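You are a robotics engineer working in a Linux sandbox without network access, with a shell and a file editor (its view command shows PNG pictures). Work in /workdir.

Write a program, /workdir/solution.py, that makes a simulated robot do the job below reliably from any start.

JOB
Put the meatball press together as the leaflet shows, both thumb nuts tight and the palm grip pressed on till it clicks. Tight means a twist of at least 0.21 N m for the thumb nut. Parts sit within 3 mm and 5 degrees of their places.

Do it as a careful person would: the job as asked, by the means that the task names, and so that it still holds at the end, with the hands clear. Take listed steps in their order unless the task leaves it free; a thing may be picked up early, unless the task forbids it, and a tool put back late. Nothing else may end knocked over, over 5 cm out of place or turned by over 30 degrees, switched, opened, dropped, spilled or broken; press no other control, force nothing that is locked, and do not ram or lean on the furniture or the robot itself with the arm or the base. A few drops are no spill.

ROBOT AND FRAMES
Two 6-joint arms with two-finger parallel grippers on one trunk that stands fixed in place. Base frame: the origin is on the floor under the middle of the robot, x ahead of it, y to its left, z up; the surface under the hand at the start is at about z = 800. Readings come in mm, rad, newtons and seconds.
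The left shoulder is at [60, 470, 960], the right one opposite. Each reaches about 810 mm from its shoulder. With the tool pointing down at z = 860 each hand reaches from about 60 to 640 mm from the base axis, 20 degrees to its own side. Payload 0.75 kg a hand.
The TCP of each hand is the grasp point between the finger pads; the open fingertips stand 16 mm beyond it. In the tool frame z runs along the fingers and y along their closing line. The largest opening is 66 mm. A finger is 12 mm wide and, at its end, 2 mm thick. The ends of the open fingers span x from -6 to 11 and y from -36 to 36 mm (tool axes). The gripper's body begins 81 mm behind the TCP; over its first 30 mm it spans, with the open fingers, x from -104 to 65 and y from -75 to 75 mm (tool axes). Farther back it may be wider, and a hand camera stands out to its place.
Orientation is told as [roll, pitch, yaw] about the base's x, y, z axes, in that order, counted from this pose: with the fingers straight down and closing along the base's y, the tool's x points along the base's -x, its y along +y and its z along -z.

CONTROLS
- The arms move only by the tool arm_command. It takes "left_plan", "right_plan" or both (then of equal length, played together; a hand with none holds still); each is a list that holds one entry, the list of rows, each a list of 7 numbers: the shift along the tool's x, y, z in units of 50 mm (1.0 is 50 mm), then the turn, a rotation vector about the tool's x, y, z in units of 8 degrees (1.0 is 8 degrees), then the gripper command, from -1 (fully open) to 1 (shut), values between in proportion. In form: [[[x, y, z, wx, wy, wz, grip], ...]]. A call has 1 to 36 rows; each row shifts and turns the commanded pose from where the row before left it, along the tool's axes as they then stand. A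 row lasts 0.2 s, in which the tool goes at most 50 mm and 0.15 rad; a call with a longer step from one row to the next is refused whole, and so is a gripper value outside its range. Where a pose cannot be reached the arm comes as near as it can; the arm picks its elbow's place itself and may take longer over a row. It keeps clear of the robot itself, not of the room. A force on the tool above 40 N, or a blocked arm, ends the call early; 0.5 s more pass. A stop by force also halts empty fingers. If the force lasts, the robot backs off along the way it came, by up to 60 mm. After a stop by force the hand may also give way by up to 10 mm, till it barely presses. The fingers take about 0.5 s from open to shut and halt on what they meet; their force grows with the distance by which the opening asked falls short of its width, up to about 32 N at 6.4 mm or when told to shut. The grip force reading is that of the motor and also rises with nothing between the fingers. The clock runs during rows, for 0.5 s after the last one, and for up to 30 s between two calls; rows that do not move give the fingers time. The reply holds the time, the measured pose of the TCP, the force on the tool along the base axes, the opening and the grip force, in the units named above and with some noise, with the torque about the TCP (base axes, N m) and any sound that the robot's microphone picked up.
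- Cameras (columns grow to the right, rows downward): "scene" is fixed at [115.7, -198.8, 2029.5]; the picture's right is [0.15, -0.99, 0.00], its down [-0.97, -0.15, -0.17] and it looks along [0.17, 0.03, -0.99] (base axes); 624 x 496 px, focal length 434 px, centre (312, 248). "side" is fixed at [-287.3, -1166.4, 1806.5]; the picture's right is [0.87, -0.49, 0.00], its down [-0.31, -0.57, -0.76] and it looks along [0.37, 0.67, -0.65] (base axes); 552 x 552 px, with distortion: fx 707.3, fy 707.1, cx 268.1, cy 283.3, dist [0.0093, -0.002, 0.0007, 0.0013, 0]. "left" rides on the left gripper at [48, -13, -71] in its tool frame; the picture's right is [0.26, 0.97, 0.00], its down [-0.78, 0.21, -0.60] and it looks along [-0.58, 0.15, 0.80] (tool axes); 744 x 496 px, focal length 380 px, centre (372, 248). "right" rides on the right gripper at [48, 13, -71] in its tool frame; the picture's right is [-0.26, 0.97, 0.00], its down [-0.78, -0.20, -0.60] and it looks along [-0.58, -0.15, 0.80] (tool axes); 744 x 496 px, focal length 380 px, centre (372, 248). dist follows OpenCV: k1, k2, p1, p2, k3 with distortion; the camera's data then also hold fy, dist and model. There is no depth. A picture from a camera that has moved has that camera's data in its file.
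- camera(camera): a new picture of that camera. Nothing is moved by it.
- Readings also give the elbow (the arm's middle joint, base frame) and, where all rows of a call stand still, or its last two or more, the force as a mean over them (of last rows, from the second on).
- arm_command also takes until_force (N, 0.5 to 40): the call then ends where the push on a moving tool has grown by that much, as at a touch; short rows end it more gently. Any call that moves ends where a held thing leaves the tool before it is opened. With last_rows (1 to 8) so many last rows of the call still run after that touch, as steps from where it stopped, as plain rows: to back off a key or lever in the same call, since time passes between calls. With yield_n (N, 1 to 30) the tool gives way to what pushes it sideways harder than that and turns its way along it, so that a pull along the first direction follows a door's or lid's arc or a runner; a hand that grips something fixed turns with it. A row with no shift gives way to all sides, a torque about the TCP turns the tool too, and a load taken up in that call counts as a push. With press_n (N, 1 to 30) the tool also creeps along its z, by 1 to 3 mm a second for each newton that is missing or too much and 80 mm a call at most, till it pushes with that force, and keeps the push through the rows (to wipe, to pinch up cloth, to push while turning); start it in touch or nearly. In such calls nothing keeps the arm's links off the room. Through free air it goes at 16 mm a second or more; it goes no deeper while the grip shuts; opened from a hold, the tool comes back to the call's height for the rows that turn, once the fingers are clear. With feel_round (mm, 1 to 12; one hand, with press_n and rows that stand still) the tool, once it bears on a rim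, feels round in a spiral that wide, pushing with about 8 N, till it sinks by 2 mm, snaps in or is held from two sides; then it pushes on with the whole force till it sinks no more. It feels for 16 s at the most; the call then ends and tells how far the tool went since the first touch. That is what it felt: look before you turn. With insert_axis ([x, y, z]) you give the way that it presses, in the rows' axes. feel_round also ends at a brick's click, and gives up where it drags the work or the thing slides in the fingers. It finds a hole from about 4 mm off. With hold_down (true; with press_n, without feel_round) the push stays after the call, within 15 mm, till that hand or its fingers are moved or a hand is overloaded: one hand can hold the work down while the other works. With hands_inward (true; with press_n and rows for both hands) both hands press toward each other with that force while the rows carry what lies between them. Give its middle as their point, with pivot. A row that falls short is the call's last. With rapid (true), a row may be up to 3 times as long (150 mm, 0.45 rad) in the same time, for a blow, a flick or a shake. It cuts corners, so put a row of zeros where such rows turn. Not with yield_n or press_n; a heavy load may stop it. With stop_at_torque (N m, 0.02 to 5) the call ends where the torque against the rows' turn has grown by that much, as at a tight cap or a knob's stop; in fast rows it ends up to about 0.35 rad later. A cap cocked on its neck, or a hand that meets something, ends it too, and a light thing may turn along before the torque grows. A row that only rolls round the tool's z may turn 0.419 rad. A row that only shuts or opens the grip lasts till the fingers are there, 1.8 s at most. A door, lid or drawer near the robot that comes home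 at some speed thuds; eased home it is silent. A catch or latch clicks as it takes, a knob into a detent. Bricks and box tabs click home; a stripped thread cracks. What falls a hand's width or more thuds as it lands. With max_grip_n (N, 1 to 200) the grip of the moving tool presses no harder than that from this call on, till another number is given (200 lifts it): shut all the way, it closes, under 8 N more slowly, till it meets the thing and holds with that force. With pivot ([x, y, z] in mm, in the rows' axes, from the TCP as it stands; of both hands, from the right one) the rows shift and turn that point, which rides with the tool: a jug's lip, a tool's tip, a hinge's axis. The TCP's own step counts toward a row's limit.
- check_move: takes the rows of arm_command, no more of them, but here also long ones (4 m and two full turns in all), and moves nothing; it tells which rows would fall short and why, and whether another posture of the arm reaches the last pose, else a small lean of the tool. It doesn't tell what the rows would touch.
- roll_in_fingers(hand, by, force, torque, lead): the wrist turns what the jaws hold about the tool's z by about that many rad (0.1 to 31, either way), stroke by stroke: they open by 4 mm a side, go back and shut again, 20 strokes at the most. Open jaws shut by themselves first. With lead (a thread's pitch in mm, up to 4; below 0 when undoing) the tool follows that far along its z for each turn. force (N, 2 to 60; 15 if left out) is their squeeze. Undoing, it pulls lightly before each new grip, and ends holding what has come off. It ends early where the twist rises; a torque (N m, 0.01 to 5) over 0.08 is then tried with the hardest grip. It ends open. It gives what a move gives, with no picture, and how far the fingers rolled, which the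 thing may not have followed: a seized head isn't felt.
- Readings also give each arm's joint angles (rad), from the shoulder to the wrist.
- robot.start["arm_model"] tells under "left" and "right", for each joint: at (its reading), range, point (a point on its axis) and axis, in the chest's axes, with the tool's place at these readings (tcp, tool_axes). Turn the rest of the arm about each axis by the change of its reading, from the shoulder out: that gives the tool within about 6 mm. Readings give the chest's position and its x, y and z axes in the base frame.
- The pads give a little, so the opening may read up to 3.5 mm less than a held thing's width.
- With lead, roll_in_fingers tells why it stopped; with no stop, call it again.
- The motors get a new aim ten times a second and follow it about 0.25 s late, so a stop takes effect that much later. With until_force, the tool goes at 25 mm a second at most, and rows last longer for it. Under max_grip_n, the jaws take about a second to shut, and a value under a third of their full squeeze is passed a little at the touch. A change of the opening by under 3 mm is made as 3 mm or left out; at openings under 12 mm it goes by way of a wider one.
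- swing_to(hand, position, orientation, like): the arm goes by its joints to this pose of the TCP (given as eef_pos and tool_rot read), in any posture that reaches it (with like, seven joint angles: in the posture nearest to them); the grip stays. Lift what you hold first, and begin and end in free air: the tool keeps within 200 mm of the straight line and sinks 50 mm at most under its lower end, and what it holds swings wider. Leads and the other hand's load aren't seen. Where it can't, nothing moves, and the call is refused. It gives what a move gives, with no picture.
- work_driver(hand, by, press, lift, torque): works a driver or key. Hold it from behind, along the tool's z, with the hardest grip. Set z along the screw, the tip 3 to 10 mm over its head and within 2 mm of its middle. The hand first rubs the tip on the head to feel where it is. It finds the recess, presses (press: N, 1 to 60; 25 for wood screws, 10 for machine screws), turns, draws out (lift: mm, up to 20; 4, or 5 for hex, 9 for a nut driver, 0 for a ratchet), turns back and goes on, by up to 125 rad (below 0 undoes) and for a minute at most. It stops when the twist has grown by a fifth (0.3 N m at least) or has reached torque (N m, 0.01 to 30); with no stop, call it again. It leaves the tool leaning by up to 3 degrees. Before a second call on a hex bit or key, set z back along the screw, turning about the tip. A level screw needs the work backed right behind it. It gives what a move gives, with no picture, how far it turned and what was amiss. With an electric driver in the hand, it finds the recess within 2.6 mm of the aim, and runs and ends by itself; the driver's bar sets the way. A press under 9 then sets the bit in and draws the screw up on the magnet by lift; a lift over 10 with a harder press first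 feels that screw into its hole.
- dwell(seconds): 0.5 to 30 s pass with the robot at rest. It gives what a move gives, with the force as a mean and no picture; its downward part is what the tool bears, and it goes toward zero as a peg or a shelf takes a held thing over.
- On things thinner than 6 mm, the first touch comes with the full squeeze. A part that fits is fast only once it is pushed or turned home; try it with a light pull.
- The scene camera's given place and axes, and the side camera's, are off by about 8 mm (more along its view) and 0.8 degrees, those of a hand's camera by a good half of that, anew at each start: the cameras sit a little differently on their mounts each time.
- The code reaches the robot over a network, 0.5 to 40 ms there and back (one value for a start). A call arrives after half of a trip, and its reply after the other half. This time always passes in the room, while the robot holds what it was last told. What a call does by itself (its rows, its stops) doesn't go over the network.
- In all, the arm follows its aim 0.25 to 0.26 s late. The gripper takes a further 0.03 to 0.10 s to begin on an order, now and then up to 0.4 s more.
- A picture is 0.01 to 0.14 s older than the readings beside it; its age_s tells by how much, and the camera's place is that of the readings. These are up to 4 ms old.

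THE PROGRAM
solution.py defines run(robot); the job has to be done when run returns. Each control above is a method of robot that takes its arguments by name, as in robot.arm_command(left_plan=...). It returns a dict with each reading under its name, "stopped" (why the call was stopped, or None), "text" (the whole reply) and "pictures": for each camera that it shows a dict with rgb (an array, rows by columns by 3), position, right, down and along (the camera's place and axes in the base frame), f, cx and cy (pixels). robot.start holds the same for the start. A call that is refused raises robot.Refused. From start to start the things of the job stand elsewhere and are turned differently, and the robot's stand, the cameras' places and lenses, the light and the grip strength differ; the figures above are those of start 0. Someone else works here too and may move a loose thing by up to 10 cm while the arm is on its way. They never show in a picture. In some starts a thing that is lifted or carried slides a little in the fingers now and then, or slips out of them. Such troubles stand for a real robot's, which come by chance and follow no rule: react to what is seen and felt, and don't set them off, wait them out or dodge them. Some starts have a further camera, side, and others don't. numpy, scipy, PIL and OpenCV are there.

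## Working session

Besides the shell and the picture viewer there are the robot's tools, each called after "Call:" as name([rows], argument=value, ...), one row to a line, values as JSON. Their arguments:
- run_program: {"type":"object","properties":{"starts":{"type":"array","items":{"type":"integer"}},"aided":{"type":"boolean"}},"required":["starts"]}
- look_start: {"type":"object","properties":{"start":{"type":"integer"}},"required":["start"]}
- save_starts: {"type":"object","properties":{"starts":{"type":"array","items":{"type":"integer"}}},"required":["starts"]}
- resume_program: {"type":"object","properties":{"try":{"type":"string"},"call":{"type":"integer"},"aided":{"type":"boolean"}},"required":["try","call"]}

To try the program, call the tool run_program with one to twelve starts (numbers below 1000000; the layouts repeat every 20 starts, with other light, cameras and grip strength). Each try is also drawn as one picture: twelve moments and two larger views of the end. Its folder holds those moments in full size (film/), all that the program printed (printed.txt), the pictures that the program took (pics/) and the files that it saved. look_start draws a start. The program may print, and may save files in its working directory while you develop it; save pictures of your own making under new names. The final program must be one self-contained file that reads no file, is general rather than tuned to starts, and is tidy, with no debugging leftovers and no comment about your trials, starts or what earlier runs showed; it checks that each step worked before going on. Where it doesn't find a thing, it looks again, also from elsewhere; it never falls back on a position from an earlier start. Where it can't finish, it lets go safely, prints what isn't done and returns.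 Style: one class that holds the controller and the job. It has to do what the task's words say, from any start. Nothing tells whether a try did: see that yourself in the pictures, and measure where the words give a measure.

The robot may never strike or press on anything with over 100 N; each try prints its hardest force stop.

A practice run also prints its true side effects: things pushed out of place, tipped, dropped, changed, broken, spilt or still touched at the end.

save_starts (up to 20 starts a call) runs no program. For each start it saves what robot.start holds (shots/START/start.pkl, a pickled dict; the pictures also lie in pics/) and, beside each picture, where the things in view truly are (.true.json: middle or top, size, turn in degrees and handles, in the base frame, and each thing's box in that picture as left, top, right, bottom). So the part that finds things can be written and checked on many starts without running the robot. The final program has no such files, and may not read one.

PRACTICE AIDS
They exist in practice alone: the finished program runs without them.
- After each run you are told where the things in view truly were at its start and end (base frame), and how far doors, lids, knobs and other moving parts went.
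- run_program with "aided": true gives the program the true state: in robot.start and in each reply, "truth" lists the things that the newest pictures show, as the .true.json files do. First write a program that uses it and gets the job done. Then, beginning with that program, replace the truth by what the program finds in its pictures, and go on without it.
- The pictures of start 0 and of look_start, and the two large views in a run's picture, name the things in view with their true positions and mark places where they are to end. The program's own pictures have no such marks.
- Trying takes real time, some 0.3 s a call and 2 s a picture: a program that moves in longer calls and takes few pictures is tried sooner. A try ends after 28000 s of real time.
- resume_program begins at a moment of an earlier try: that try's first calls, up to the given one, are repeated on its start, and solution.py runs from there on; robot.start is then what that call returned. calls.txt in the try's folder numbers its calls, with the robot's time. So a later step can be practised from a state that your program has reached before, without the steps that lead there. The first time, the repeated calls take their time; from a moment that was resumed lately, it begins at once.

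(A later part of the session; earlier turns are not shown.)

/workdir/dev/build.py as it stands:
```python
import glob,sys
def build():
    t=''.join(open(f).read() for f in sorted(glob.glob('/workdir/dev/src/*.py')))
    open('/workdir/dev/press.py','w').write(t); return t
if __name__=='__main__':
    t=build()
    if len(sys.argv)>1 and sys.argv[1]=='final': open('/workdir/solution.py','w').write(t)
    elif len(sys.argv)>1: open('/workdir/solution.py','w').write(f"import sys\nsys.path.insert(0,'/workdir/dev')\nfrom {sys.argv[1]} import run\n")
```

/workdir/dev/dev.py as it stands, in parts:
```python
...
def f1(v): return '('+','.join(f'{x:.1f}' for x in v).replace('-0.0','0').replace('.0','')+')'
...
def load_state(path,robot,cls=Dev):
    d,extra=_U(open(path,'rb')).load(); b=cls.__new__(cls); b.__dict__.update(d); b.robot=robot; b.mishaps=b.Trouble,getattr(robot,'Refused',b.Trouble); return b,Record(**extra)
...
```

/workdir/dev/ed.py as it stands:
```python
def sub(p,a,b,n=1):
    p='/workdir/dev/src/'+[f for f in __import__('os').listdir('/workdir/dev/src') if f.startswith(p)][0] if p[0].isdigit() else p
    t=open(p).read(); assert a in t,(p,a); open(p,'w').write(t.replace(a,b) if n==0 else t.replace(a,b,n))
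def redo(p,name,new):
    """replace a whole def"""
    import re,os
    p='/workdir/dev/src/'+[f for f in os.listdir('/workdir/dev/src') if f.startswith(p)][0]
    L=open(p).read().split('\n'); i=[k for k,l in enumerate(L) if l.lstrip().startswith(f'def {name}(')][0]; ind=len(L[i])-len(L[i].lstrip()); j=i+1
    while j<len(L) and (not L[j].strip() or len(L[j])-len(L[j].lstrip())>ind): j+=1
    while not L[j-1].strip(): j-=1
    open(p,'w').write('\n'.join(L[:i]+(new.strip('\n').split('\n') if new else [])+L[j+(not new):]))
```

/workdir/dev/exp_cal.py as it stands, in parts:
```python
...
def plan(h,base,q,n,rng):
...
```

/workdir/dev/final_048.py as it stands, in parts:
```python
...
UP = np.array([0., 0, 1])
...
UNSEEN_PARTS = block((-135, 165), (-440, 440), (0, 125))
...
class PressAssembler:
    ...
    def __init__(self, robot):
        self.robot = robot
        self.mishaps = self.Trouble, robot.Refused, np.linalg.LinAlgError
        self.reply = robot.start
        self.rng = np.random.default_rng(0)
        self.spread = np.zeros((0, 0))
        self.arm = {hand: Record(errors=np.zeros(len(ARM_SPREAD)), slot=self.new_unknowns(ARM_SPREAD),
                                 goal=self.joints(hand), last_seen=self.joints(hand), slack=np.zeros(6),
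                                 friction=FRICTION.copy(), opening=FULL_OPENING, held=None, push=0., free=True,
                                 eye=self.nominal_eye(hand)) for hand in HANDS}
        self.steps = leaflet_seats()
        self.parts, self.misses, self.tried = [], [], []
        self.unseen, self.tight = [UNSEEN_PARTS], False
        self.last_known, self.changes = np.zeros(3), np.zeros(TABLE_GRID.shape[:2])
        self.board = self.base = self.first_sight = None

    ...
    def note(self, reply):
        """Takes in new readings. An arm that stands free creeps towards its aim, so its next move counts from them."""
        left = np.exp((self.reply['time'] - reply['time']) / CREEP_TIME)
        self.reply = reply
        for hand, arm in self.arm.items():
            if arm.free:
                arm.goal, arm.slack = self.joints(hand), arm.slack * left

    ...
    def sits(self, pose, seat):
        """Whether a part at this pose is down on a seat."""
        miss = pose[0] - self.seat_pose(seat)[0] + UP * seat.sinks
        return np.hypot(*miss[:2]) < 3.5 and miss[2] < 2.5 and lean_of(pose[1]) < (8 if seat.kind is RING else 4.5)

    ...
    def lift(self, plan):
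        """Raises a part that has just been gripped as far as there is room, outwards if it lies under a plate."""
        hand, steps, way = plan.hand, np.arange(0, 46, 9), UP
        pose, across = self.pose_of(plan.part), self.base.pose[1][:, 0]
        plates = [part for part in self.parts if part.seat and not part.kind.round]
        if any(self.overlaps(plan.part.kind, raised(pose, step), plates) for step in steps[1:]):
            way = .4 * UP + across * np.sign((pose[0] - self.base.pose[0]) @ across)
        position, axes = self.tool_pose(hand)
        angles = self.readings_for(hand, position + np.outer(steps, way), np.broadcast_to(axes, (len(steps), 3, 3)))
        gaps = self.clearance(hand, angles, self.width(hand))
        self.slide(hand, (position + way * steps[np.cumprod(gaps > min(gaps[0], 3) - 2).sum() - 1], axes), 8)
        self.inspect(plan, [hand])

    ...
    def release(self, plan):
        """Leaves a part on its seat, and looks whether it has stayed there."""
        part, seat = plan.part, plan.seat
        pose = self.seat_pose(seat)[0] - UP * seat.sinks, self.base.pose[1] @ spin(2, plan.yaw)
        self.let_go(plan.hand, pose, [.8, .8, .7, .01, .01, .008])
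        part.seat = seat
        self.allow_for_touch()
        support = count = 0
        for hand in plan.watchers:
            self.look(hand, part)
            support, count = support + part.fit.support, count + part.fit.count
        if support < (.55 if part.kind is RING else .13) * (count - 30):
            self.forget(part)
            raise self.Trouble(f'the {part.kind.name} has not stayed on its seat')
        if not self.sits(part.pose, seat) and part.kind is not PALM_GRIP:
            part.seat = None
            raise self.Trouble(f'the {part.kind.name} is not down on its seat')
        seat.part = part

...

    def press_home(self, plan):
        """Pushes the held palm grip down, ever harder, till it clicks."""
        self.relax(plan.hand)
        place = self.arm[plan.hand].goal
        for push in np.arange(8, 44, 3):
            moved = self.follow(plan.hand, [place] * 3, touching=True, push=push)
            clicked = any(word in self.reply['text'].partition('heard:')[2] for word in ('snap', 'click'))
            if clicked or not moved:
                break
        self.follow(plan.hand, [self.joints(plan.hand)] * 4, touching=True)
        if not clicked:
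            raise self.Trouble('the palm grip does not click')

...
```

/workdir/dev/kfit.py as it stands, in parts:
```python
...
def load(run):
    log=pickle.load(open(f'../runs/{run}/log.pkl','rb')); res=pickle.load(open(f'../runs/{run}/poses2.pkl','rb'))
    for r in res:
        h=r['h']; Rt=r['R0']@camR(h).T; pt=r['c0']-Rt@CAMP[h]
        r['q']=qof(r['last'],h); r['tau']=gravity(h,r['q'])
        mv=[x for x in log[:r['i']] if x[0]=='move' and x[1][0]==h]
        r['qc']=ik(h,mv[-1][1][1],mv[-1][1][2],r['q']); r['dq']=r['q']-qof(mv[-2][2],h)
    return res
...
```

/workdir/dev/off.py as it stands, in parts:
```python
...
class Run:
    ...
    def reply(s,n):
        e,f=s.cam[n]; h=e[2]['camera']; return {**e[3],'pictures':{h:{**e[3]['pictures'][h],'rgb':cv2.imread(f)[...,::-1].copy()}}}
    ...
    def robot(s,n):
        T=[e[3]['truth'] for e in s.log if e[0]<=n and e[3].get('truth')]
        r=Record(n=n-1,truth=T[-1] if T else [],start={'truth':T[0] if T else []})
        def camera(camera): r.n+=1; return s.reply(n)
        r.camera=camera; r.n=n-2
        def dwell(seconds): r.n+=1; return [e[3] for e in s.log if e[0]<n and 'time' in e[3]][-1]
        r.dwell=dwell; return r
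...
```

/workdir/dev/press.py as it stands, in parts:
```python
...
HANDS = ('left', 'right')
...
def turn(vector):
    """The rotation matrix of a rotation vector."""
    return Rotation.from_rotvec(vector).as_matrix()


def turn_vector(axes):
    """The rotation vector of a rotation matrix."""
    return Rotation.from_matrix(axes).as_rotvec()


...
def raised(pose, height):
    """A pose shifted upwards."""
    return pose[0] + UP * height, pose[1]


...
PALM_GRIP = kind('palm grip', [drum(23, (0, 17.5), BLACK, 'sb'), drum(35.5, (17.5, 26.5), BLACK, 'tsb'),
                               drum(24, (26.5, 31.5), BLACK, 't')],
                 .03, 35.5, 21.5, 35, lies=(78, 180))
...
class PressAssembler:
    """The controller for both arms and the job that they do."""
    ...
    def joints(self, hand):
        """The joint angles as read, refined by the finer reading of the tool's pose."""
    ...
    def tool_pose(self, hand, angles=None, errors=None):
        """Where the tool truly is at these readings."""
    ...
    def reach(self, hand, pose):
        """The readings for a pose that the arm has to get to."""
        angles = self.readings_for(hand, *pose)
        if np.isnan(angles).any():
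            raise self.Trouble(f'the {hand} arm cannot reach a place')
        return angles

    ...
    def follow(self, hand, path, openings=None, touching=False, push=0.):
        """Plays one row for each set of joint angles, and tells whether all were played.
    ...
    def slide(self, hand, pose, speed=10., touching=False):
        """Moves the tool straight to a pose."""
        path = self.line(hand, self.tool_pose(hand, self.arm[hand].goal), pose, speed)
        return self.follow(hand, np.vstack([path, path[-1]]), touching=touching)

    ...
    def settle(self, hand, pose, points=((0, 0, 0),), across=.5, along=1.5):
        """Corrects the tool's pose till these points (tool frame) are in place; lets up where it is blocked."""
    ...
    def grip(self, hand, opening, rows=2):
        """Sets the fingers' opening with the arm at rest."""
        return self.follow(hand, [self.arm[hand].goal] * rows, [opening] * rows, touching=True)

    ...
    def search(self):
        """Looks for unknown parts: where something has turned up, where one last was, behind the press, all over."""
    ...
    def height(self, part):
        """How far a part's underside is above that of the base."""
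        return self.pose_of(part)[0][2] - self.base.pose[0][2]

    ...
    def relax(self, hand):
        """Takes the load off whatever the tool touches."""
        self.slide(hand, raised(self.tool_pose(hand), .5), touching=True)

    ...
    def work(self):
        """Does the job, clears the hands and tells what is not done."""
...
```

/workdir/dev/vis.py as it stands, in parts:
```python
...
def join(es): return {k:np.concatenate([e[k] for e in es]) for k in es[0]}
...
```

```bash
cd /workdir/runs; export OPENBLAS_NUM_THREADS=1; cat > /tmp/push.py <<'E'
import glob,pickle,re,numpy as np,os
for d in sorted(glob.glob('/workdir/runs/0*')):
    if os.path.exists(d+'/log.pkl'):
        try: L=pickle.load(open(d+'/log.pkl','rb'))
        except Exception as e: continue
        for i,e in enumerate(L):
            if len(e)==4 and isinstance(e[3],dict) and re.search('heard:.*(snap|click)',e[3].get('text','')):
                h=[k[:-5] for k in e[2] if k.endswith('_plan')]
                if not h: continue
                h=h[0]; j=i
                while j>0 and L[j-1][1]=='arm_command' and len(L[j-1][2].get(h+'_plan',[[]])[0])==3: j-=1
                print(d[-13:],h[0],i-j+1,' '.join(f"{L[k][3][h+'_force'][2]:.0f}" for k in range(j-1,i+1)),'| xy',np.round(L[i-1][3][h+'_force'][:2]),'dz',' '.join(f"{L[k][3][h+'_eef_pos'][2]-L[j-1][3][h+'_eef_pos'][2]:.1f}" for k in range(j,i+1)))
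    elif os.path.exists(d+'/calls.txt') and os.path.exists(d+'/printed.txt') and 'put together' in open(d+'/printed.txt').read():
        r=[l.split() for l in open(d+'/calls.txt')][-36:]; s=''.join('p' if b[3]=='arm_command' and 1.04<float(b[1])-float(a[1])<1.26 else '.' for a,b in zip(r,r[1:]))
        print(d[-13:],'pushes',max(map(len,s.split('.'))))
E
python3 /tmp/push.py
```

```text
ns/029_start1 r 7 -3 8 2 10 8 15 14 17 | xy [2. 2.] dz 0.5 0.1 0.0 0.1 0.0 -0.4 -1.3
s/030_start16 r 4 6 14 19 15 27 | xy [-2. -2.] dz -0.1 -0.4 -0.3 -1.2
ns/030_start3 r 3 -0 7 12 11 | xy [2. 2.] dz -3.1 -3.4 -4.3
ns/030_start5 r 6 -2 7 10 12 16 18 17 | xy [2. 6.] dz -0.4 -0.5 -0.4 -0.5 -0.7 -1.8
s/032_start11 r 9 -1 1 10 9 14 18 22 19 26 30 | xy [ 9. 12.] dz -0.7 -0.7 -0.6 -0.6 -0.6 -0.6 -0.6 -0.6 -1.3
s/032_start17 r 8 -2 4 7 12 13 14 17 20 24 | xy [ 6. 10.] dz -0.1 -0.1 -0.1 0.0 0.0 -0.1 -0.2 -1.0
s/032_start18 r 4 0 8 17 18 19 | xy [2. 5.] dz -0.8 -0.9 -1.0 -1.8
s/032_start19 r 6 -3 5 9 10 12 16 24 | xy [6. 6.] dz -1.0 -1.2 -1.2 -1.2 -1.4 -2.5
ns/032_start2 r 5 0 5 7 11 13 16 | xy [4. 3.] dz -1.1 -0.9 -0.9 -1.2 -1.8
ns/032_start7 r 4 3 9 16 19 18 | xy [6. 9.] dz -0.6 -0.6 -0.7 -1.3
s/033_start21 r 3 1 12 16 16 | xy [4. 8.] dz -0.7 -0.5 -1.1
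s/033_start26 r 6 -4 4 10 12 14 18 20 | xy [3. 3.] dz -0.2 -0.4 -0.1 0.0 0.2 -0.7
s/033_start29 r 7 -3 8 8 10 15 16 24 23 | xy [10. 13.] dz -2.1 -2.0 -2.2 -2.1 -2.1 -2.2 -2.9
/034_start100 pushes 8
/034_start101 pushes 4
/034_start102 pushes 4
/034_start103 pushes 8
/034_start104 pushes 6
/034_start105 pushes 3
/035_start106 pushes 5
/035_start107 pushes 8
/035_start108 pushes 6
/035_start109 pushes 5
/035_start110 pushes 7
/036_start104 r 5 -5 9 17 20 18 22 | xy [-2. -4.] dz -2.0 -2.1 -2.8 -3.4 -4.4
/036_start111 r 6 -5 10 8 11 17 19 20 | xy [6. 7.] dz -0.1 0.2 0.2 0.1 0.2 -0.4
/037_start111 r 7 -3 7 8 14 15 14 22 24 | xy [6. 7.] dz 0.5 0.7 0.7 0.4 0.9 0.7 0.0
/037_start116 r 7 0 5 8 11 13 22 20 26 | xy [2. 3.] dz -1.3 -1.3 -1.1 -1.2 -1.3 -1.4 -2.3
/037_start119 r 6 -6 5 10 9 11 17 22 | xy [4. 6.] dz -2.8 -2.8 -2.8 -3.0 -3.1 -3.7
/037_start131 r 5 -0 14 16 18 21 22 | xy [3. 4.] dz -0.4 -0.4 -0.5 -0.1 -1.1
/037_start151 r 6 3 6 7 13 18 18 19 | xy [ 9. 11.] dz 0.4 0.7 0.7 0.6 0.7 0.2
/037_start171 r 8 0 3 9 13 17 17 21 23 26 | xy [7. 9.] dz -0.1 0.2 0.4 0.0 0.1 0.1 0.0 -0.6
/038_start211 pushes 7
/038_start212 pushes 7
/038_start213 pushes 7
/038_start214 pushes 6
/038_start215 pushes 6
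/038_start216 pushes 5
/041_start217 pushes 7
/041_start218 pushes 8
/041_start219 pushes 6
/041_start220 pushes 8
/041_start221 pushes 8
/048_start222 pushes 8
/048_start223 pushes 8
/048_start224 pushes 4
/048_start225 pushes 7
/048_start226 pushes 7
/048_start251 pushes 4
```

```bash
cd /workdir; cat > solution.py <<'E'
def run(robot):
    print(robot.start['text'][:900])
    print([(t['name'], t['centre']) for t in robot.start.get('truth', []) if t['name'] in ('palm grip', 'press base', 'press plunger')])
E
```

```text
(no output)
```

Call:
resume_program(try="048_start224", call=1441, aided=true)

```text
start 224: the program ran to its end; ended at 2204 s after 0 calls; force stops 0; side effects: press knob is still touched; picture: runs/049_start224/film.png
truly, at the start (base frame, mm): catch cup middle [422.0, 406.0, 827.0], turned 36.0 degrees; cradle plate middle [410.0, 267.0, 824.0], turned -90.0 degrees; brass die middle [398.0, -88.0, 822.0], turned -90.0 degrees; seal ring middle [398.0, -173.0, 819.0], turned -90.0 degrees; press barrel middle [335.0, -270.0, 838.0], turned -30.0 degrees; press plunger middle [301.0, -60.0, 863.0], turned 75.0 degrees; bridge bar middle [334.0, 267.0, 822.0], turned -90.0 degrees; short spacer middle [467.0, 104.0, 826.0], turned 156.0 degrees; long spacer middle [289.0, 326.0, 848.0], turned -77.0 degrees; short spacer middle [337.0, 410.0, 835.0], turned 124.0 degrees; long spacer middle [281.0, 405.0, 848.0], turned -115.0 degrees; thumb nut middle [298.0, -158.0, 816.0], turned -90.0 degrees; thumb nut middle [266.0, -203.0, 816.0], turned -173.0 degrees; palm grip middle [259.0, -272.0, 825.0], turned 20.0 degrees; press base middle [348.0, 62.0, 902.0], turned -90.0 degrees; draining board middle [348.0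, 62.0, 812.0], turned -90.0 degrees
truly, at the end (base frame, mm): catch cup middle [348.0, 62.0, 847.0], turned 126.0 degrees; cradle plate middle [350.0, 62.0, 888.0], turned -90.0 degrees; brass die middle [349.0, 62.0, 902.0], turned -169.0 degrees; seal ring middle [349.0, 62.0, 906.0], turned -113.0 degrees; press barrel middle [349.0, 62.0, 938.0], turned 95.0 degrees; press plunger middle [348.0, 62.0, 970.0], turned 8.0 degrees; bridge bar middle [349.0, 62.0, 973.0], turned -90.0 degrees; short spacer middle [349.0, 124.0, 855.0], turned 130.0 degrees; short spacer middle [349.0, 0.0, 855.0], turned -115.0 degrees; long spacer middle [350.0, 123.0, 928.0], turned -137.0 degrees; thumb nut middle [349.0, 124.0, 985.0], turned -85.0 degrees; thumb nut middle [349.0, 0.0, 985.0], turned 0.0 degrees; palm grip middle [347.0, 62.0, 1028.0], turned 155.0 degrees; press base middle [349.0, 62.0, 902.0], turned -90.0 degrees; draining board middle [348.0, 62.0, 812.0], turned -90.0 degrees; light key middle [592.0, 72.0, 828.0], slid to -0.0 (shut 0.0, open 1.0)
truly, parts that move: power key slides from 0 (shut) to 1 (open) mm: -0 at the start, -0 to -0 on the way, -0 at the end; tare key slides from 0 (shut) to 1 (open) mm: -0 at the start, -0 to -0 on the way, -0 at the end; light key slides from 0 (shut) to 1 (open) mm: -0 at the start, -0 to -0 on the way, -0 at the end
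time: 2203.6
left_eef_pos: [280.1, 122.0, 1077.8]
left_tool_rot: [-0.197, -0.743, -0.618]
left_force: [-0.7, 1.1, -0.6]
left_moment: [-0.01, 0.0, -0.02]
left_grip_width: 65.7
left_grip_force: 0.1
left_joint angles: [1.059, -0.269, 0.0, 1.983, -0.173, 0.677, 0.456]
left_elbow: [49.0, 489.2, 1264.9]
right_eef_pos: [337.1, 69.7, 1049.1]
right_tool_rot: [-0.073, -0.751, 1.199]
right_force: [-0.1, 1.3, 5.1]
right_moment: [-0.09, 0.04, -0.01]
right_grip_width: 34.5
right_grip_force: 33.2
right_joint angles: [1.098, 0.396, 0.0, 1.236, -0.007, 0.757, -0.07]
right_elbow: [137.9, -318.1, 1214.0]
right joints allow a turn about the tool's z of: [3.142, -2.967]
chest position: [-0.0, 0.0, 960.1]
chest axes: [[1.0, 0.0, 0.0], [0.0, 1.0, 0.0], [0.0, 0.0, 1.0]]
[('press plunger', [348.0, 62.0, 970.0]), ('palm grip', [347.0, 62.0, 1028.0]), ('press base', [349.0, 62.0, 902.0])]
```

```bash
cd /workdir/dev; python3 build.py final; cmp ../solution.py final_048.py && echo restored
```

```text
restored
```

```bash
cd /workdir; cat > dev/exp_click.py <<'E'
from press import *
import time
np.set_printoptions(precision=1,suppress=True)
class Mini(PressAssembler):
    def nominal_eye(s,hand): return np.zeros(3),np.eye(3)
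    def note(s,r):
        super().note(r); T={t['name']:t for t in r.get('truth',[])}; g=T.get('palm grip',{})
        print(r['time'],np.array(r['right_force']),np.array(r['right_eef_pos']),g.get('centre'),g.get('foot_top_z'),g.get('tilt'),T.get('press plunger',{}).get('tilt'),r['stopped'] and 'STOP',r['text'].partition('heard:')[2][:50].split('\n')[0])
def run(robot):
    b=Mini(robot); a=b.arm['right']; a.held=Record(kind=PALM_GRIP); a.opening=0; a.free=False
    a.goal=b.reach('right',raised(b.tool_pose('right'),-3.5)); a.slack=np.sign(a.goal-b.joints('right'))
    b.relax('right'); place=a.goal
    for push in np.arange(8,44,3):
        if not b.follow('right',[place]*3,touching=True,push=push): break
    b.follow('right',[b.joints('right')]*4,touching=True)
E
cd dev; python3 build.py exp_click
```

```text
(no output)
```

Call:
resume_program(try="048_start224", call=1441, aided=true)

```text
start 224: the program ran to its end; ended at 2215 s after 10 calls; force stops 1, the hardest at 41 N; side effects: press knob is still touched; picture: runs/050_start224/film.png
truly, at the start (base frame, mm): catch cup middle [422.0, 406.0, 827.0], turned 36.0 degrees; cradle plate middle [410.0, 267.0, 824.0], turned -90.0 degrees; brass die middle [398.0, -88.0, 822.0], turned -90.0 degrees; seal ring middle [398.0, -173.0, 819.0], turned -90.0 degrees; press barrel middle [335.0, -270.0, 838.0], turned -30.0 degrees; press plunger middle [301.0, -60.0, 863.0], turned 75.0 degrees; bridge bar middle [334.0, 267.0, 822.0], turned -90.0 degrees; short spacer middle [467.0, 104.0, 826.0], turned 156.0 degrees; long spacer middle [289.0, 326.0, 848.0], turned -77.0 degrees; short spacer middle [337.0, 410.0, 835.0], turned 124.0 degrees; long spacer middle [281.0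, 405.0, 848.0], turned -115.0 degrees; thumb nut middle [298.0, -158.0, 816.0], turned -90.0 degrees; thumb nut middle [266.0, -203.0, 816.0], turned -173.0 degrees; palm grip middle [259.0, -272.0, 825.0], turned 20.0 degrees; press base middle [348.0, 62.0, 902.0], turned -90.0 degrees; draining board middle [348.0, 62.0, 812.0], turned -90.0 degrees
truly, at the end (base frame, mm): catch cup middle [348.0, 62.0, 847.0], turned 126.0 degrees; cradle plate middle [350.0, 62.0, 888.0], turned -90.0 degrees; brass die middle [350.0, 63.0, 902.0], turned -167.0 degrees; seal ring middle [350.0, 63.0, 906.0], turned -111.0 degrees; press barrel middle [350.0, 64.0, 938.0], turned 98.0 degrees; press plunger middle [347.0, 61.0, 971.0], turned 11.0 degrees; bridge bar middle [348.0, 62.0, 973.0], turned -90.0 degrees; long spacer middle [349.0, -1.0, 928.0], turned 54.0 degrees; short spacer middle [349.0, -1.0, 855.0], turned -115.0 degrees; long spacer middle [350.0, 123.0, 928.0], turned -136.0 degrees; thumb nut middle [349.0, 123.0, 985.0], turned -85.0 degrees; thumb nut middle [349.0, -1.0, 985.0], turned 0.0 degrees; palm grip middle [345.0, 57.0, 1027.0], turned 156.0 degrees; press base middle [349.0, 62.0, 902.0], turned -90.0 degrees; draining board middle [348.0, 62.0, 812.0], turned -90.0 degrees; light key middle [592.0, 72.0, 828.0], slid to -0.0 (shut 0.0, open 1.0)
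truly, parts that move: light key slides from 0 (shut) to 1 (open) mm: -0 at the start, -0 to -0 on the way, -0 at the end
2204.5 [-4.6 -5.2 -3.7] [ 336.4   69.8 1054.2] [346.0, 62.0, 1033.0] [1016.0, 1049.0] 0 1 None 
2205.6 [4.6 9.6 9.4] [ 336.    67.3 1050.3] [346.0, 59.0, 1029.0] [1012.0, 1045.0] 1 3 None 
2206.7 [3.4 5.  9.5] [ 336.1   66.2 1049.2] [346.0, 59.0, 1028.0] [1012.0, 1045.0] 2 3 None 
2207.9 [ 2.3  2.7 10.4] [ 335.6   65.7 1049.3] [345.0, 58.0, 1028.0] [1011.0, 1045.0] 3 3 None 
2209.0 [ 3.9  6.  14.6] [ 335.5   65.2 1049.2] [345.0, 58.0, 1028.0] [1011.0, 1045.0] 3 3 None 
2210.1 [ 7.8 13.5 20.5] [ 335.2   64.6 1048.8] [345.0, 57.0, 1028.0] [1011.0, 1045.0] 4 4 None 
2211.2 [11.9 21.3 27. ] [ 335.    64.3 1048.7] [345.0, 57.0, 1028.0] [1010.0, 1045.0] 4 4 None 
2212.4 [ 8.4 14.8 25.9] [ 334.6   63.7 1047.8] [345.0, 57.0, 1027.0] [1009.0, 1045.0] 6 4 None  snap
2213.7 [-1.  -1.1 -3.4] [ 334.9   63.5 1048.2] [345.0, 56.0, 1027.0] [1009.0, 1045.0] 6 5 STOP 
2215.0 [-0.2 -2.1 -2.8] [ 335.    63.6 1048.3] [345.0, 57.0, 1027.0] [1009.0, 1045.0] 6 5 None
```

```bash
cd /workdir/dev; python3 build.py final; cmp ../solution.py final_048.py && echo restored
```

```text
restored
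```

```bash
cd /workdir; cat > dev/exp_click.py <<'E'
from press import *
import time
np.set_printoptions(precision=1,suppress=True)
class Mini(PressAssembler):
    def nominal_eye(s,hand): return np.zeros(3),np.eye(3)
def run(robot):
    b=Mini(robot); h='right'; a=b.arm[h]; a.held=Record(kind=PALM_GRIP); a.opening=0; a.free=False
    home=b.tool_pose(h); a.goal=b.reach(h,raised(home,-1)); a.slack=np.array([0,1.,1,0,1,0])
    for name,neutral,gain,rot in (('B',1,0,0),('D',0,.8,0),('E',1,.8,0),('F',1,.7,1),('A',0,0,0),('G',2,0,0)):
        b.slide(h,raised(home,3),touching=True); a.goal,a.free=b.joints(h),True
        b.settle(h,raised(home,4)); b.slide(h,raised(home,-4),7,touching=True); b.relax(h)
        place=a.goal
        if neutral==1: place=a.goal-a.slack*6e-4
        start=b.tool_pose(h); pose=b.tool_pose(h,place); out=[]
        if neutral==2: place=b.reach(h,raised(pose,-1.5))
        for push in np.arange(8,44,3):
            moved=b.follow(h,[place]*3,touching=True,push=push); r=b.reply; F=np.array(r['right_force']); P,R=b.tool_pose(h)
            out.append(f"{push}:{F[2]:.0f}/{F[:2]@[.46,.89]:.0f}/{(P-start[0])[:2]@[.46,.89]:.1f}"+'!'*('snap' in r['text']))
            if not moved: out.append('STOP'); break
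            if gain:
                pose=pose[0]+(start[0]-P)*[gain,gain,0],turn(rot*gain*turn_vector(start[1]@R.T))@pose[1]; place=b.reach(h,pose)
        print(name,f'z0 {start[0][2]-home[0][2]:.1f}',*out); b.follow(h,[b.joints(h)]*4,touching=True)
E
cd dev; python3 build.py exp_click
```

```text
(no output)
```

Call:
resume_program(try="048_start224", call=1441, aided=true)

```text
start 224: the program ran to its end; ended at 2319 s after 107 calls; force stops 6, the hardest at 44 N; side effects: press knob is still touched; picture: runs/051_start224/film.png
truly, at the start (base frame, mm): catch cup middle [422.0, 406.0, 827.0], turned 36.0 degrees; cradle plate middle [410.0, 267.0, 824.0], turned -90.0 degrees; brass die middle [398.0, -88.0, 822.0], turned -90.0 degrees; seal ring middle [398.0, -173.0, 819.0], turned -90.0 degrees; press barrel middle [335.0, -270.0, 838.0], turned -30.0 degrees; press plunger middle [301.0, -60.0, 863.0], turned 75.0 degrees; bridge bar middle [334.0, 267.0, 822.0], turned -90.0 degrees; short spacer middle [467.0, 104.0, 826.0], turned 156.0 degrees; long spacer middle [289.0, 326.0, 848.0], turned -77.0 degrees; short spacer middle [337.0, 410.0, 835.0], turned 124.0 degrees; long spacer middle [281.0, 405.0, 848.0], turned -115.0 degrees; thumb nut middle [298.0, -158.0, 816.0], turned -90.0 degrees; thumb nut middle [266.0, -203.0, 816.0], turned -173.0 degrees; palm grip middle [259.0, -272.0, 825.0], turned 20.0 degrees; press base middle [348.0, 62.0, 902.0], turned -90.0 degrees; draining board middle [348.0, 62.0, 812.0], turned -90.0 degrees
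truly, at the end (base frame, mm): catch cup middle [348.0, 61.0, 847.0], turned 126.0 degrees; cradle plate middle [349.0, 61.0, 888.0], turned -90.0 degrees; brass die middle [349.0, 62.0, 902.0], turned -165.0 degrees; seal ring middle [349.0, 62.0, 906.0], turned -106.0 degrees; press barrel middle [349.0, 63.0, 938.0], turned 102.0 degrees; press plunger middle [347.0, 60.0, 971.0], turned 11.0 degrees; bridge bar middle [348.0, 61.0, 973.0], turned -90.0 degrees; long spacer middle [348.0, -2.0, 928.0], turned 54.0 degrees; short spacer middle [349.0, -1.0, 855.0], turned -115.0 degrees; long spacer middle [349.0, 123.0, 928.0], turned -136.0 degrees; thumb nut middle [349.0, 123.0, 985.0], turned -85.0 degrees; thumb nut middle [348.0, -1.0, 985.0], turned 0.0 degrees; palm grip middle [344.0, 56.0, 1027.0], turned 157.0 degrees; press base middle [348.0, 61.0, 902.0], turned -90.0 degrees; draining board middle [348.0, 62.0, 812.0], turned -90.0 degrees; light key middle [592.0, 72.0, 828.0], slid to -0.0 (shut 0.0, open 1.0)
truly, parts that move: light key slides from 0 (shut) to 1 (open) mm: -0 at the start, -0 to -0 on the way, -0 at the end
B z0 0.9 8:10/2/-2.4 11:12/0/-4.0 14:15/-2/-4.9 17:20/5/-5.2 20:25/9/-5.8 23:33/22/-6.0! 26:30/10/-6.3 29:-3/-3/-6.3 STOP
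D z0 -0.7 8:3/6/-2.9 11:11/-5/-1.4 14:17/2/-1.4 17:19/-1/-1.9 20:19/-8/-1.9 23:22/-7/-1.9 26:26/-8/-2.0 29:32/-4/-2.0 32:31/-11/-2.0 35:36/-6/-2.0 38:-2/0/-2.3 STOP
E z0 -1.4 8:10/13/-1.9 11:11/-5/-2.2 14:13/-6/-1.5 17:15/-7/-2.1 20:24/-1/-2.0 23:22/-10/-3.2 26:26/-11/-2.7 29:29/-14/-2.2 32:38/-5/-1.6 35:2/1/-2.7 STOP
F z0 -1.8 8:8/4/-1.3 11:16/11/-1.8 14:16/-6/-1.3 17:25/4/-1.2 20:31/5/-0.7 23:31/-1/-0.8 26:34/1/-1.6 29:1/-3/-1.8 STOP
A z0 -1.7 8:3/3/-3.3 11:12/17/-3.5 14:11/13/-4.1 17:16/22/-5.0 20:15/13/-6.3 23:23/18/-6.7 26:25/18/-7.2 29:-5/-3/-7.5 STOP
G z0 3.1 8:4/7/-2.6 11:8/6/-2.8 14:10/8/-3.2 17:14/14/-3.6 20:15/10/-4.8 23:21/14/-5.3 26:27/20/-5.6 29:25/13/-7.3 32:-3/-1/-7.3 STOP
```

```bash
cd /workdir/dev; python3 build.py final; cmp ../solution.py final_048.py && echo restored
```

```text
restored
```

```bash
cd /workdir/dev; export OPENBLAS_NUM_THREADS=1; cat > /tmp/e3.py <<'E'
import sys; sys.path.insert(0,'/workdir/dev')
from ed import *
redo('50','press_home','''    def press_home(self, plan):
        """Pushes the held palm grip down, ever harder and undoing the hand's sideways drift, till it clicks."""
        hand = plan.hand
        self.relax(hand)
        start, (position, axes) = self.tool_pose(hand)[0], self.tool_pose(hand, self.arm[hand].goal)
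        for push in np.arange(8, 44, 3):
            rows = [self.reach(hand, (position, axes))] * 3
            if self.clicked or not self.follow(hand, rows, touching=True, push=push):
                break
            position = position + (start - self.tool_pose(hand)[0]) * [.8, .8, 0]
        self.follow(hand, [self.joints(hand)] * 4, touching=True)
''')
sub('50','''        if not self.sits(part.pose, seat) and part.kind is not PALM_GRIP:
''','''        if not (self.clicked if part.kind is PALM_GRIP else self.sits(part.pose, seat)):
''')
sub('50','''        hand, steps, way = plan.hand, np.arange(0, 46, 9), UP
''','''        hand, steps, way, self.clicked = plan.hand, np.arange(0, 46, 9), UP, False
''')
sub('10','''        self.unseen, self.tight = [UNSEEN_PARTS], False
''','''        self.unseen, self.tight = [UNSEEN_PARTS], False
        self.clicked = False  # since a part was last lifted
''')
sub('10','''        self.reply = reply
        for hand, arm''','''        self.reply = reply
        self.clicked |= any(word in reply['text'].partition('heard:')[2] for word in ('snap', 'click'))
        for hand, arm''')
E
python3 /tmp/e3.py; python3 build.py final; diff final_048.py ../solution.py; awk 'length>120' ../solution.py | wc -l
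for r in 037_start151 037_start171 037_start119; do grep '^== palm' ../runs/$r/trace.txt | cut -c1-70; done
```

```text
729a730
>         self.clicked = False  # since a part was last lifted
1728c1729
<         hand, steps, way = plan.hand, np.arange(0, 46, 9), UP
---
>         hand, steps, way, self.clicked = plan.hand, np.arange(0, 46, 9), UP, False
1875c1876
<         if not self.sits(part.pose, seat) and part.kind is not PALM_GRIP:
---
>         if not (self.clicked if part.kind is PALM_GRIP else self.sits(part.pose, seat)):
1918,1920c1919,1922
<         """Pushes the held palm grip down, ever harder, till it clicks."""
<         self.relax(plan.hand)
<         place = self.arm[plan.hand].goal
---
>         """Pushes the held palm grip down, ever harder and undoing the hand's sideways drift, till it clicks."""
>         hand = plan.hand
>         self.relax(hand)
>         start, (position, axes) = self.tool_pose(hand)[0], self.tool_pose(hand, self.arm[hand].goal)
1922,1924c1924,1925
<             moved = self.follow(plan.hand, [place] * 3, touching=True, push=push)
<             clicked = any(word in self.reply['text'].partition('heard:')[2] for word in ('snap', 'click'))
<             if clicked or not moved:
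---
>             rows = [self.reach(hand, (position, axes))] * 3
>             if self.clicked or not self.follow(hand, rows, touching=True, push=push):
1926,1928c1927,1928
<         self.follow(plan.hand, [self.joints(plan.hand)] * 4, touching=True)
<         if not clicked:
<             raise self.Trouble('the palm grip does not click')
---
>             position = position + (start - self.tool_pose(hand)[0]) * [.8, .8, 0]
>         self.follow(hand, [self.joints(hand)] * 4, touching=True)
0
== palm grip right (-80,40,0) y0 cost 2.9 #1297 t2249 real 5041 d1 
== palm grip right (-80,40,0) y0 cost 3.0 #1302 t2133 real 4835 d1 
== palm grip right (-90,40,0) y0 cost 3.1 #1418 t2316 real 5300 d1 
Traceback (most recent call last):
  File "/tmp/e3.py", line 25, in <module>
    sub('10','''        self.reply = reply
    ~~~^^^^^^^^^^^^^^^^^^^^^^^^^^^^^^^^^^^
            for hand, arm''','''        self.reply = reply
            ^^^^^^^^^^^^^^^^^^^^^^^^^^^^^^^^^^^^^^^^^^^^^^
            self.clicked |= any(word in reply['text'].partition('heard:')[2] for word in ('snap', 'click'))
            ^^^^^^^^^^^^^^^^^^^^^^^^^^^^^^^^^^^^^^^^^^^^^^^^^^^^^^^^^^^^^^^^^^^^^^^^^^^^^^^^^^^^^^^^^^^^^^^
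            for hand, arm''')
            ^^^^^^^^^^^^^^^^^
  File "/workdir/dev/ed.py", line 3, in sub
    t=open(p).read(); assert a in t,(p,a); open(p,'w').write(t.replace(a,b) if n==0 else t.replace(a,b,n))
                             ^^^^^^
AssertionError: ('/workdir/dev/src/10_class.py', '        self.reply = reply\n        for hand, arm')
```

```bash
cd /workdir/dev; export OPENBLAS_NUM_THREADS=1; python3 - <<'E'
import sys; sys.path.insert(0,'/workdir/dev')
from ed import *
sub('20','''        self.reply = reply
        for hand, arm''','''        self.reply = reply
        self.clicked |= any(word in reply['text'].partition('heard:')[2] for word in ('snap', 'click'))
        for hand, arm''')
sub('50','''        hand, steps, way, self.clicked = plan.hand, np.arange(0, 46, 9), UP, False
''','''        self.clicked = False
        hand, steps, way = plan.hand, np.arange(0, 46, 9), UP
''')
E
python3 build.py final; grep -n clicked ../solution.py; awk 'length>120' ../solution.py | wc -l
cat > t_click.py <<'E'
from dev import *
class Fake:
    """an ideal arm: goes where the controller wants it; clicks at the n-th push"""
    def __init__(s,n): s.n=n; s.pushes=0; s.calls=0
    def reading(s,text=''):
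        r=dict(s.b.reply); r['time']+=1; r['text']=text; r['stopped']=None; return r
    def dwell(s,seconds): return s.reading()
    def arm_command(s,**k):
        s.calls+=1; rows=np.array(list(k.values())[0][0]); assert np.isfinite(rows).all() and np.abs(rows[:,:3]).max()<=1
        s.pushes+=len(rows)==3 and s.pressing; return s.reading('x heard: a snap' if s.pressing and s.pushes==s.n else '')
class Ideal(PressAssembler):
    def joints(s,hand): return s.q[hand].copy()
    def width(s,hand): return max(s.arm[hand].opening,34.5)
    def follow(s,hand,path,*a,**k):
        r=super().follow(hand,path,*a,**k); s.q[hand]=np.array(path[-1],float)
        if not k.get('touching'): s.arm[hand].goal=s.joints(hand)
        return r
    def look(s,hand,*wanted):
        for w in wanted: w.fit=Record(good=True,count=60,support=40)
    def inspect(s,plan,hands): plan.part.fit=Record(good=True,count=60,support=40)
    def press_home(s,plan):
        s.robot.pressing=True; super().press_home(plan); s.robot.pressing=False; print('  pressed',plan.hand,f1(plan.grip[1][:,2]),'pushes',s.robot.pushes,'clicked',s.clicked,f'h {s.height(plan.part):.1f}')
for run,n,k in (('037_start151',1297,5),('037_start171',1302,30),('037_start119',1418,16)):
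    R=Fake(k); R.pressing=False; b,_=load_state(f'/workdir/runs/{run}/state_{n}.pkl',R,Ideal); R.b=b; b.clicked=False
    b.q={h:PressAssembler.joints(b,h) for h in HANDS}; b.survey=lambda:None; b.tight=True
    t=time.time(); b.work(); print(run,R.calls,f'{time.time()-t:.0f}s')
E
timeout 500 python3 t_click.py 2>&1 | tail -30
```

```text
730:        self.clicked = False  # since a part was last lifted
749:        self.clicked |= any(word in reply['text'].partition('heard:')[2] for word in ('snap', 'click'))
1730:        self.clicked = False
1878:        if not (self.clicked if part.kind is PALM_GRIP else self.sits(part.pose, seat)):
1927:            if self.clicked or not self.follow(hand, rows, touching=True, push=push):
0
  pressed right (0.1,-0.6,-0.8) pushes 5 clicked True h 199.0
The press is put together.
037_start151 24 5s
  pressed right (0.1,-0.6,-0.8) pushes 12 clicked False h 199.0
Trouble: the palm grip is not down on its seat
  pressed left (-0.6,0.1,-0.8) pushes 24 clicked False h 201.0
Trouble: the palm grip is not down on its seat
  pressed left (-0.5,0.5,-0.7) pushes 30 clicked True h 201.0
The press is put together.
037_start171 69 11s
  pressed right (0,-0.6,-0.8) pushes 12 clicked False h 199.0
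Trouble: the palm grip is not down on its seat
  pressed right (-0.4,-0.7,-0.6) pushes 16 clicked True h 201.0
The press is put together.
037_start119 45 6s
```

```bash
cd /workdir/dev; cp -r src src_052; cp ../solution.py final_052.py; python3 -c "import ast;ast.parse(open('/workdir/solution.py').read());print('ok')"; head -c 200 ../solution.py; grep -c 'open(\|pickle\|truth' ../solution.py
```

```text
ok
"""Assembles the meatball press with two soft arms, guided by the hands' cameras.

Lengths are in mm, angles in rad. A pose is a pair (position, axes) in the robot's base frame.
"""
from functools imp0
```

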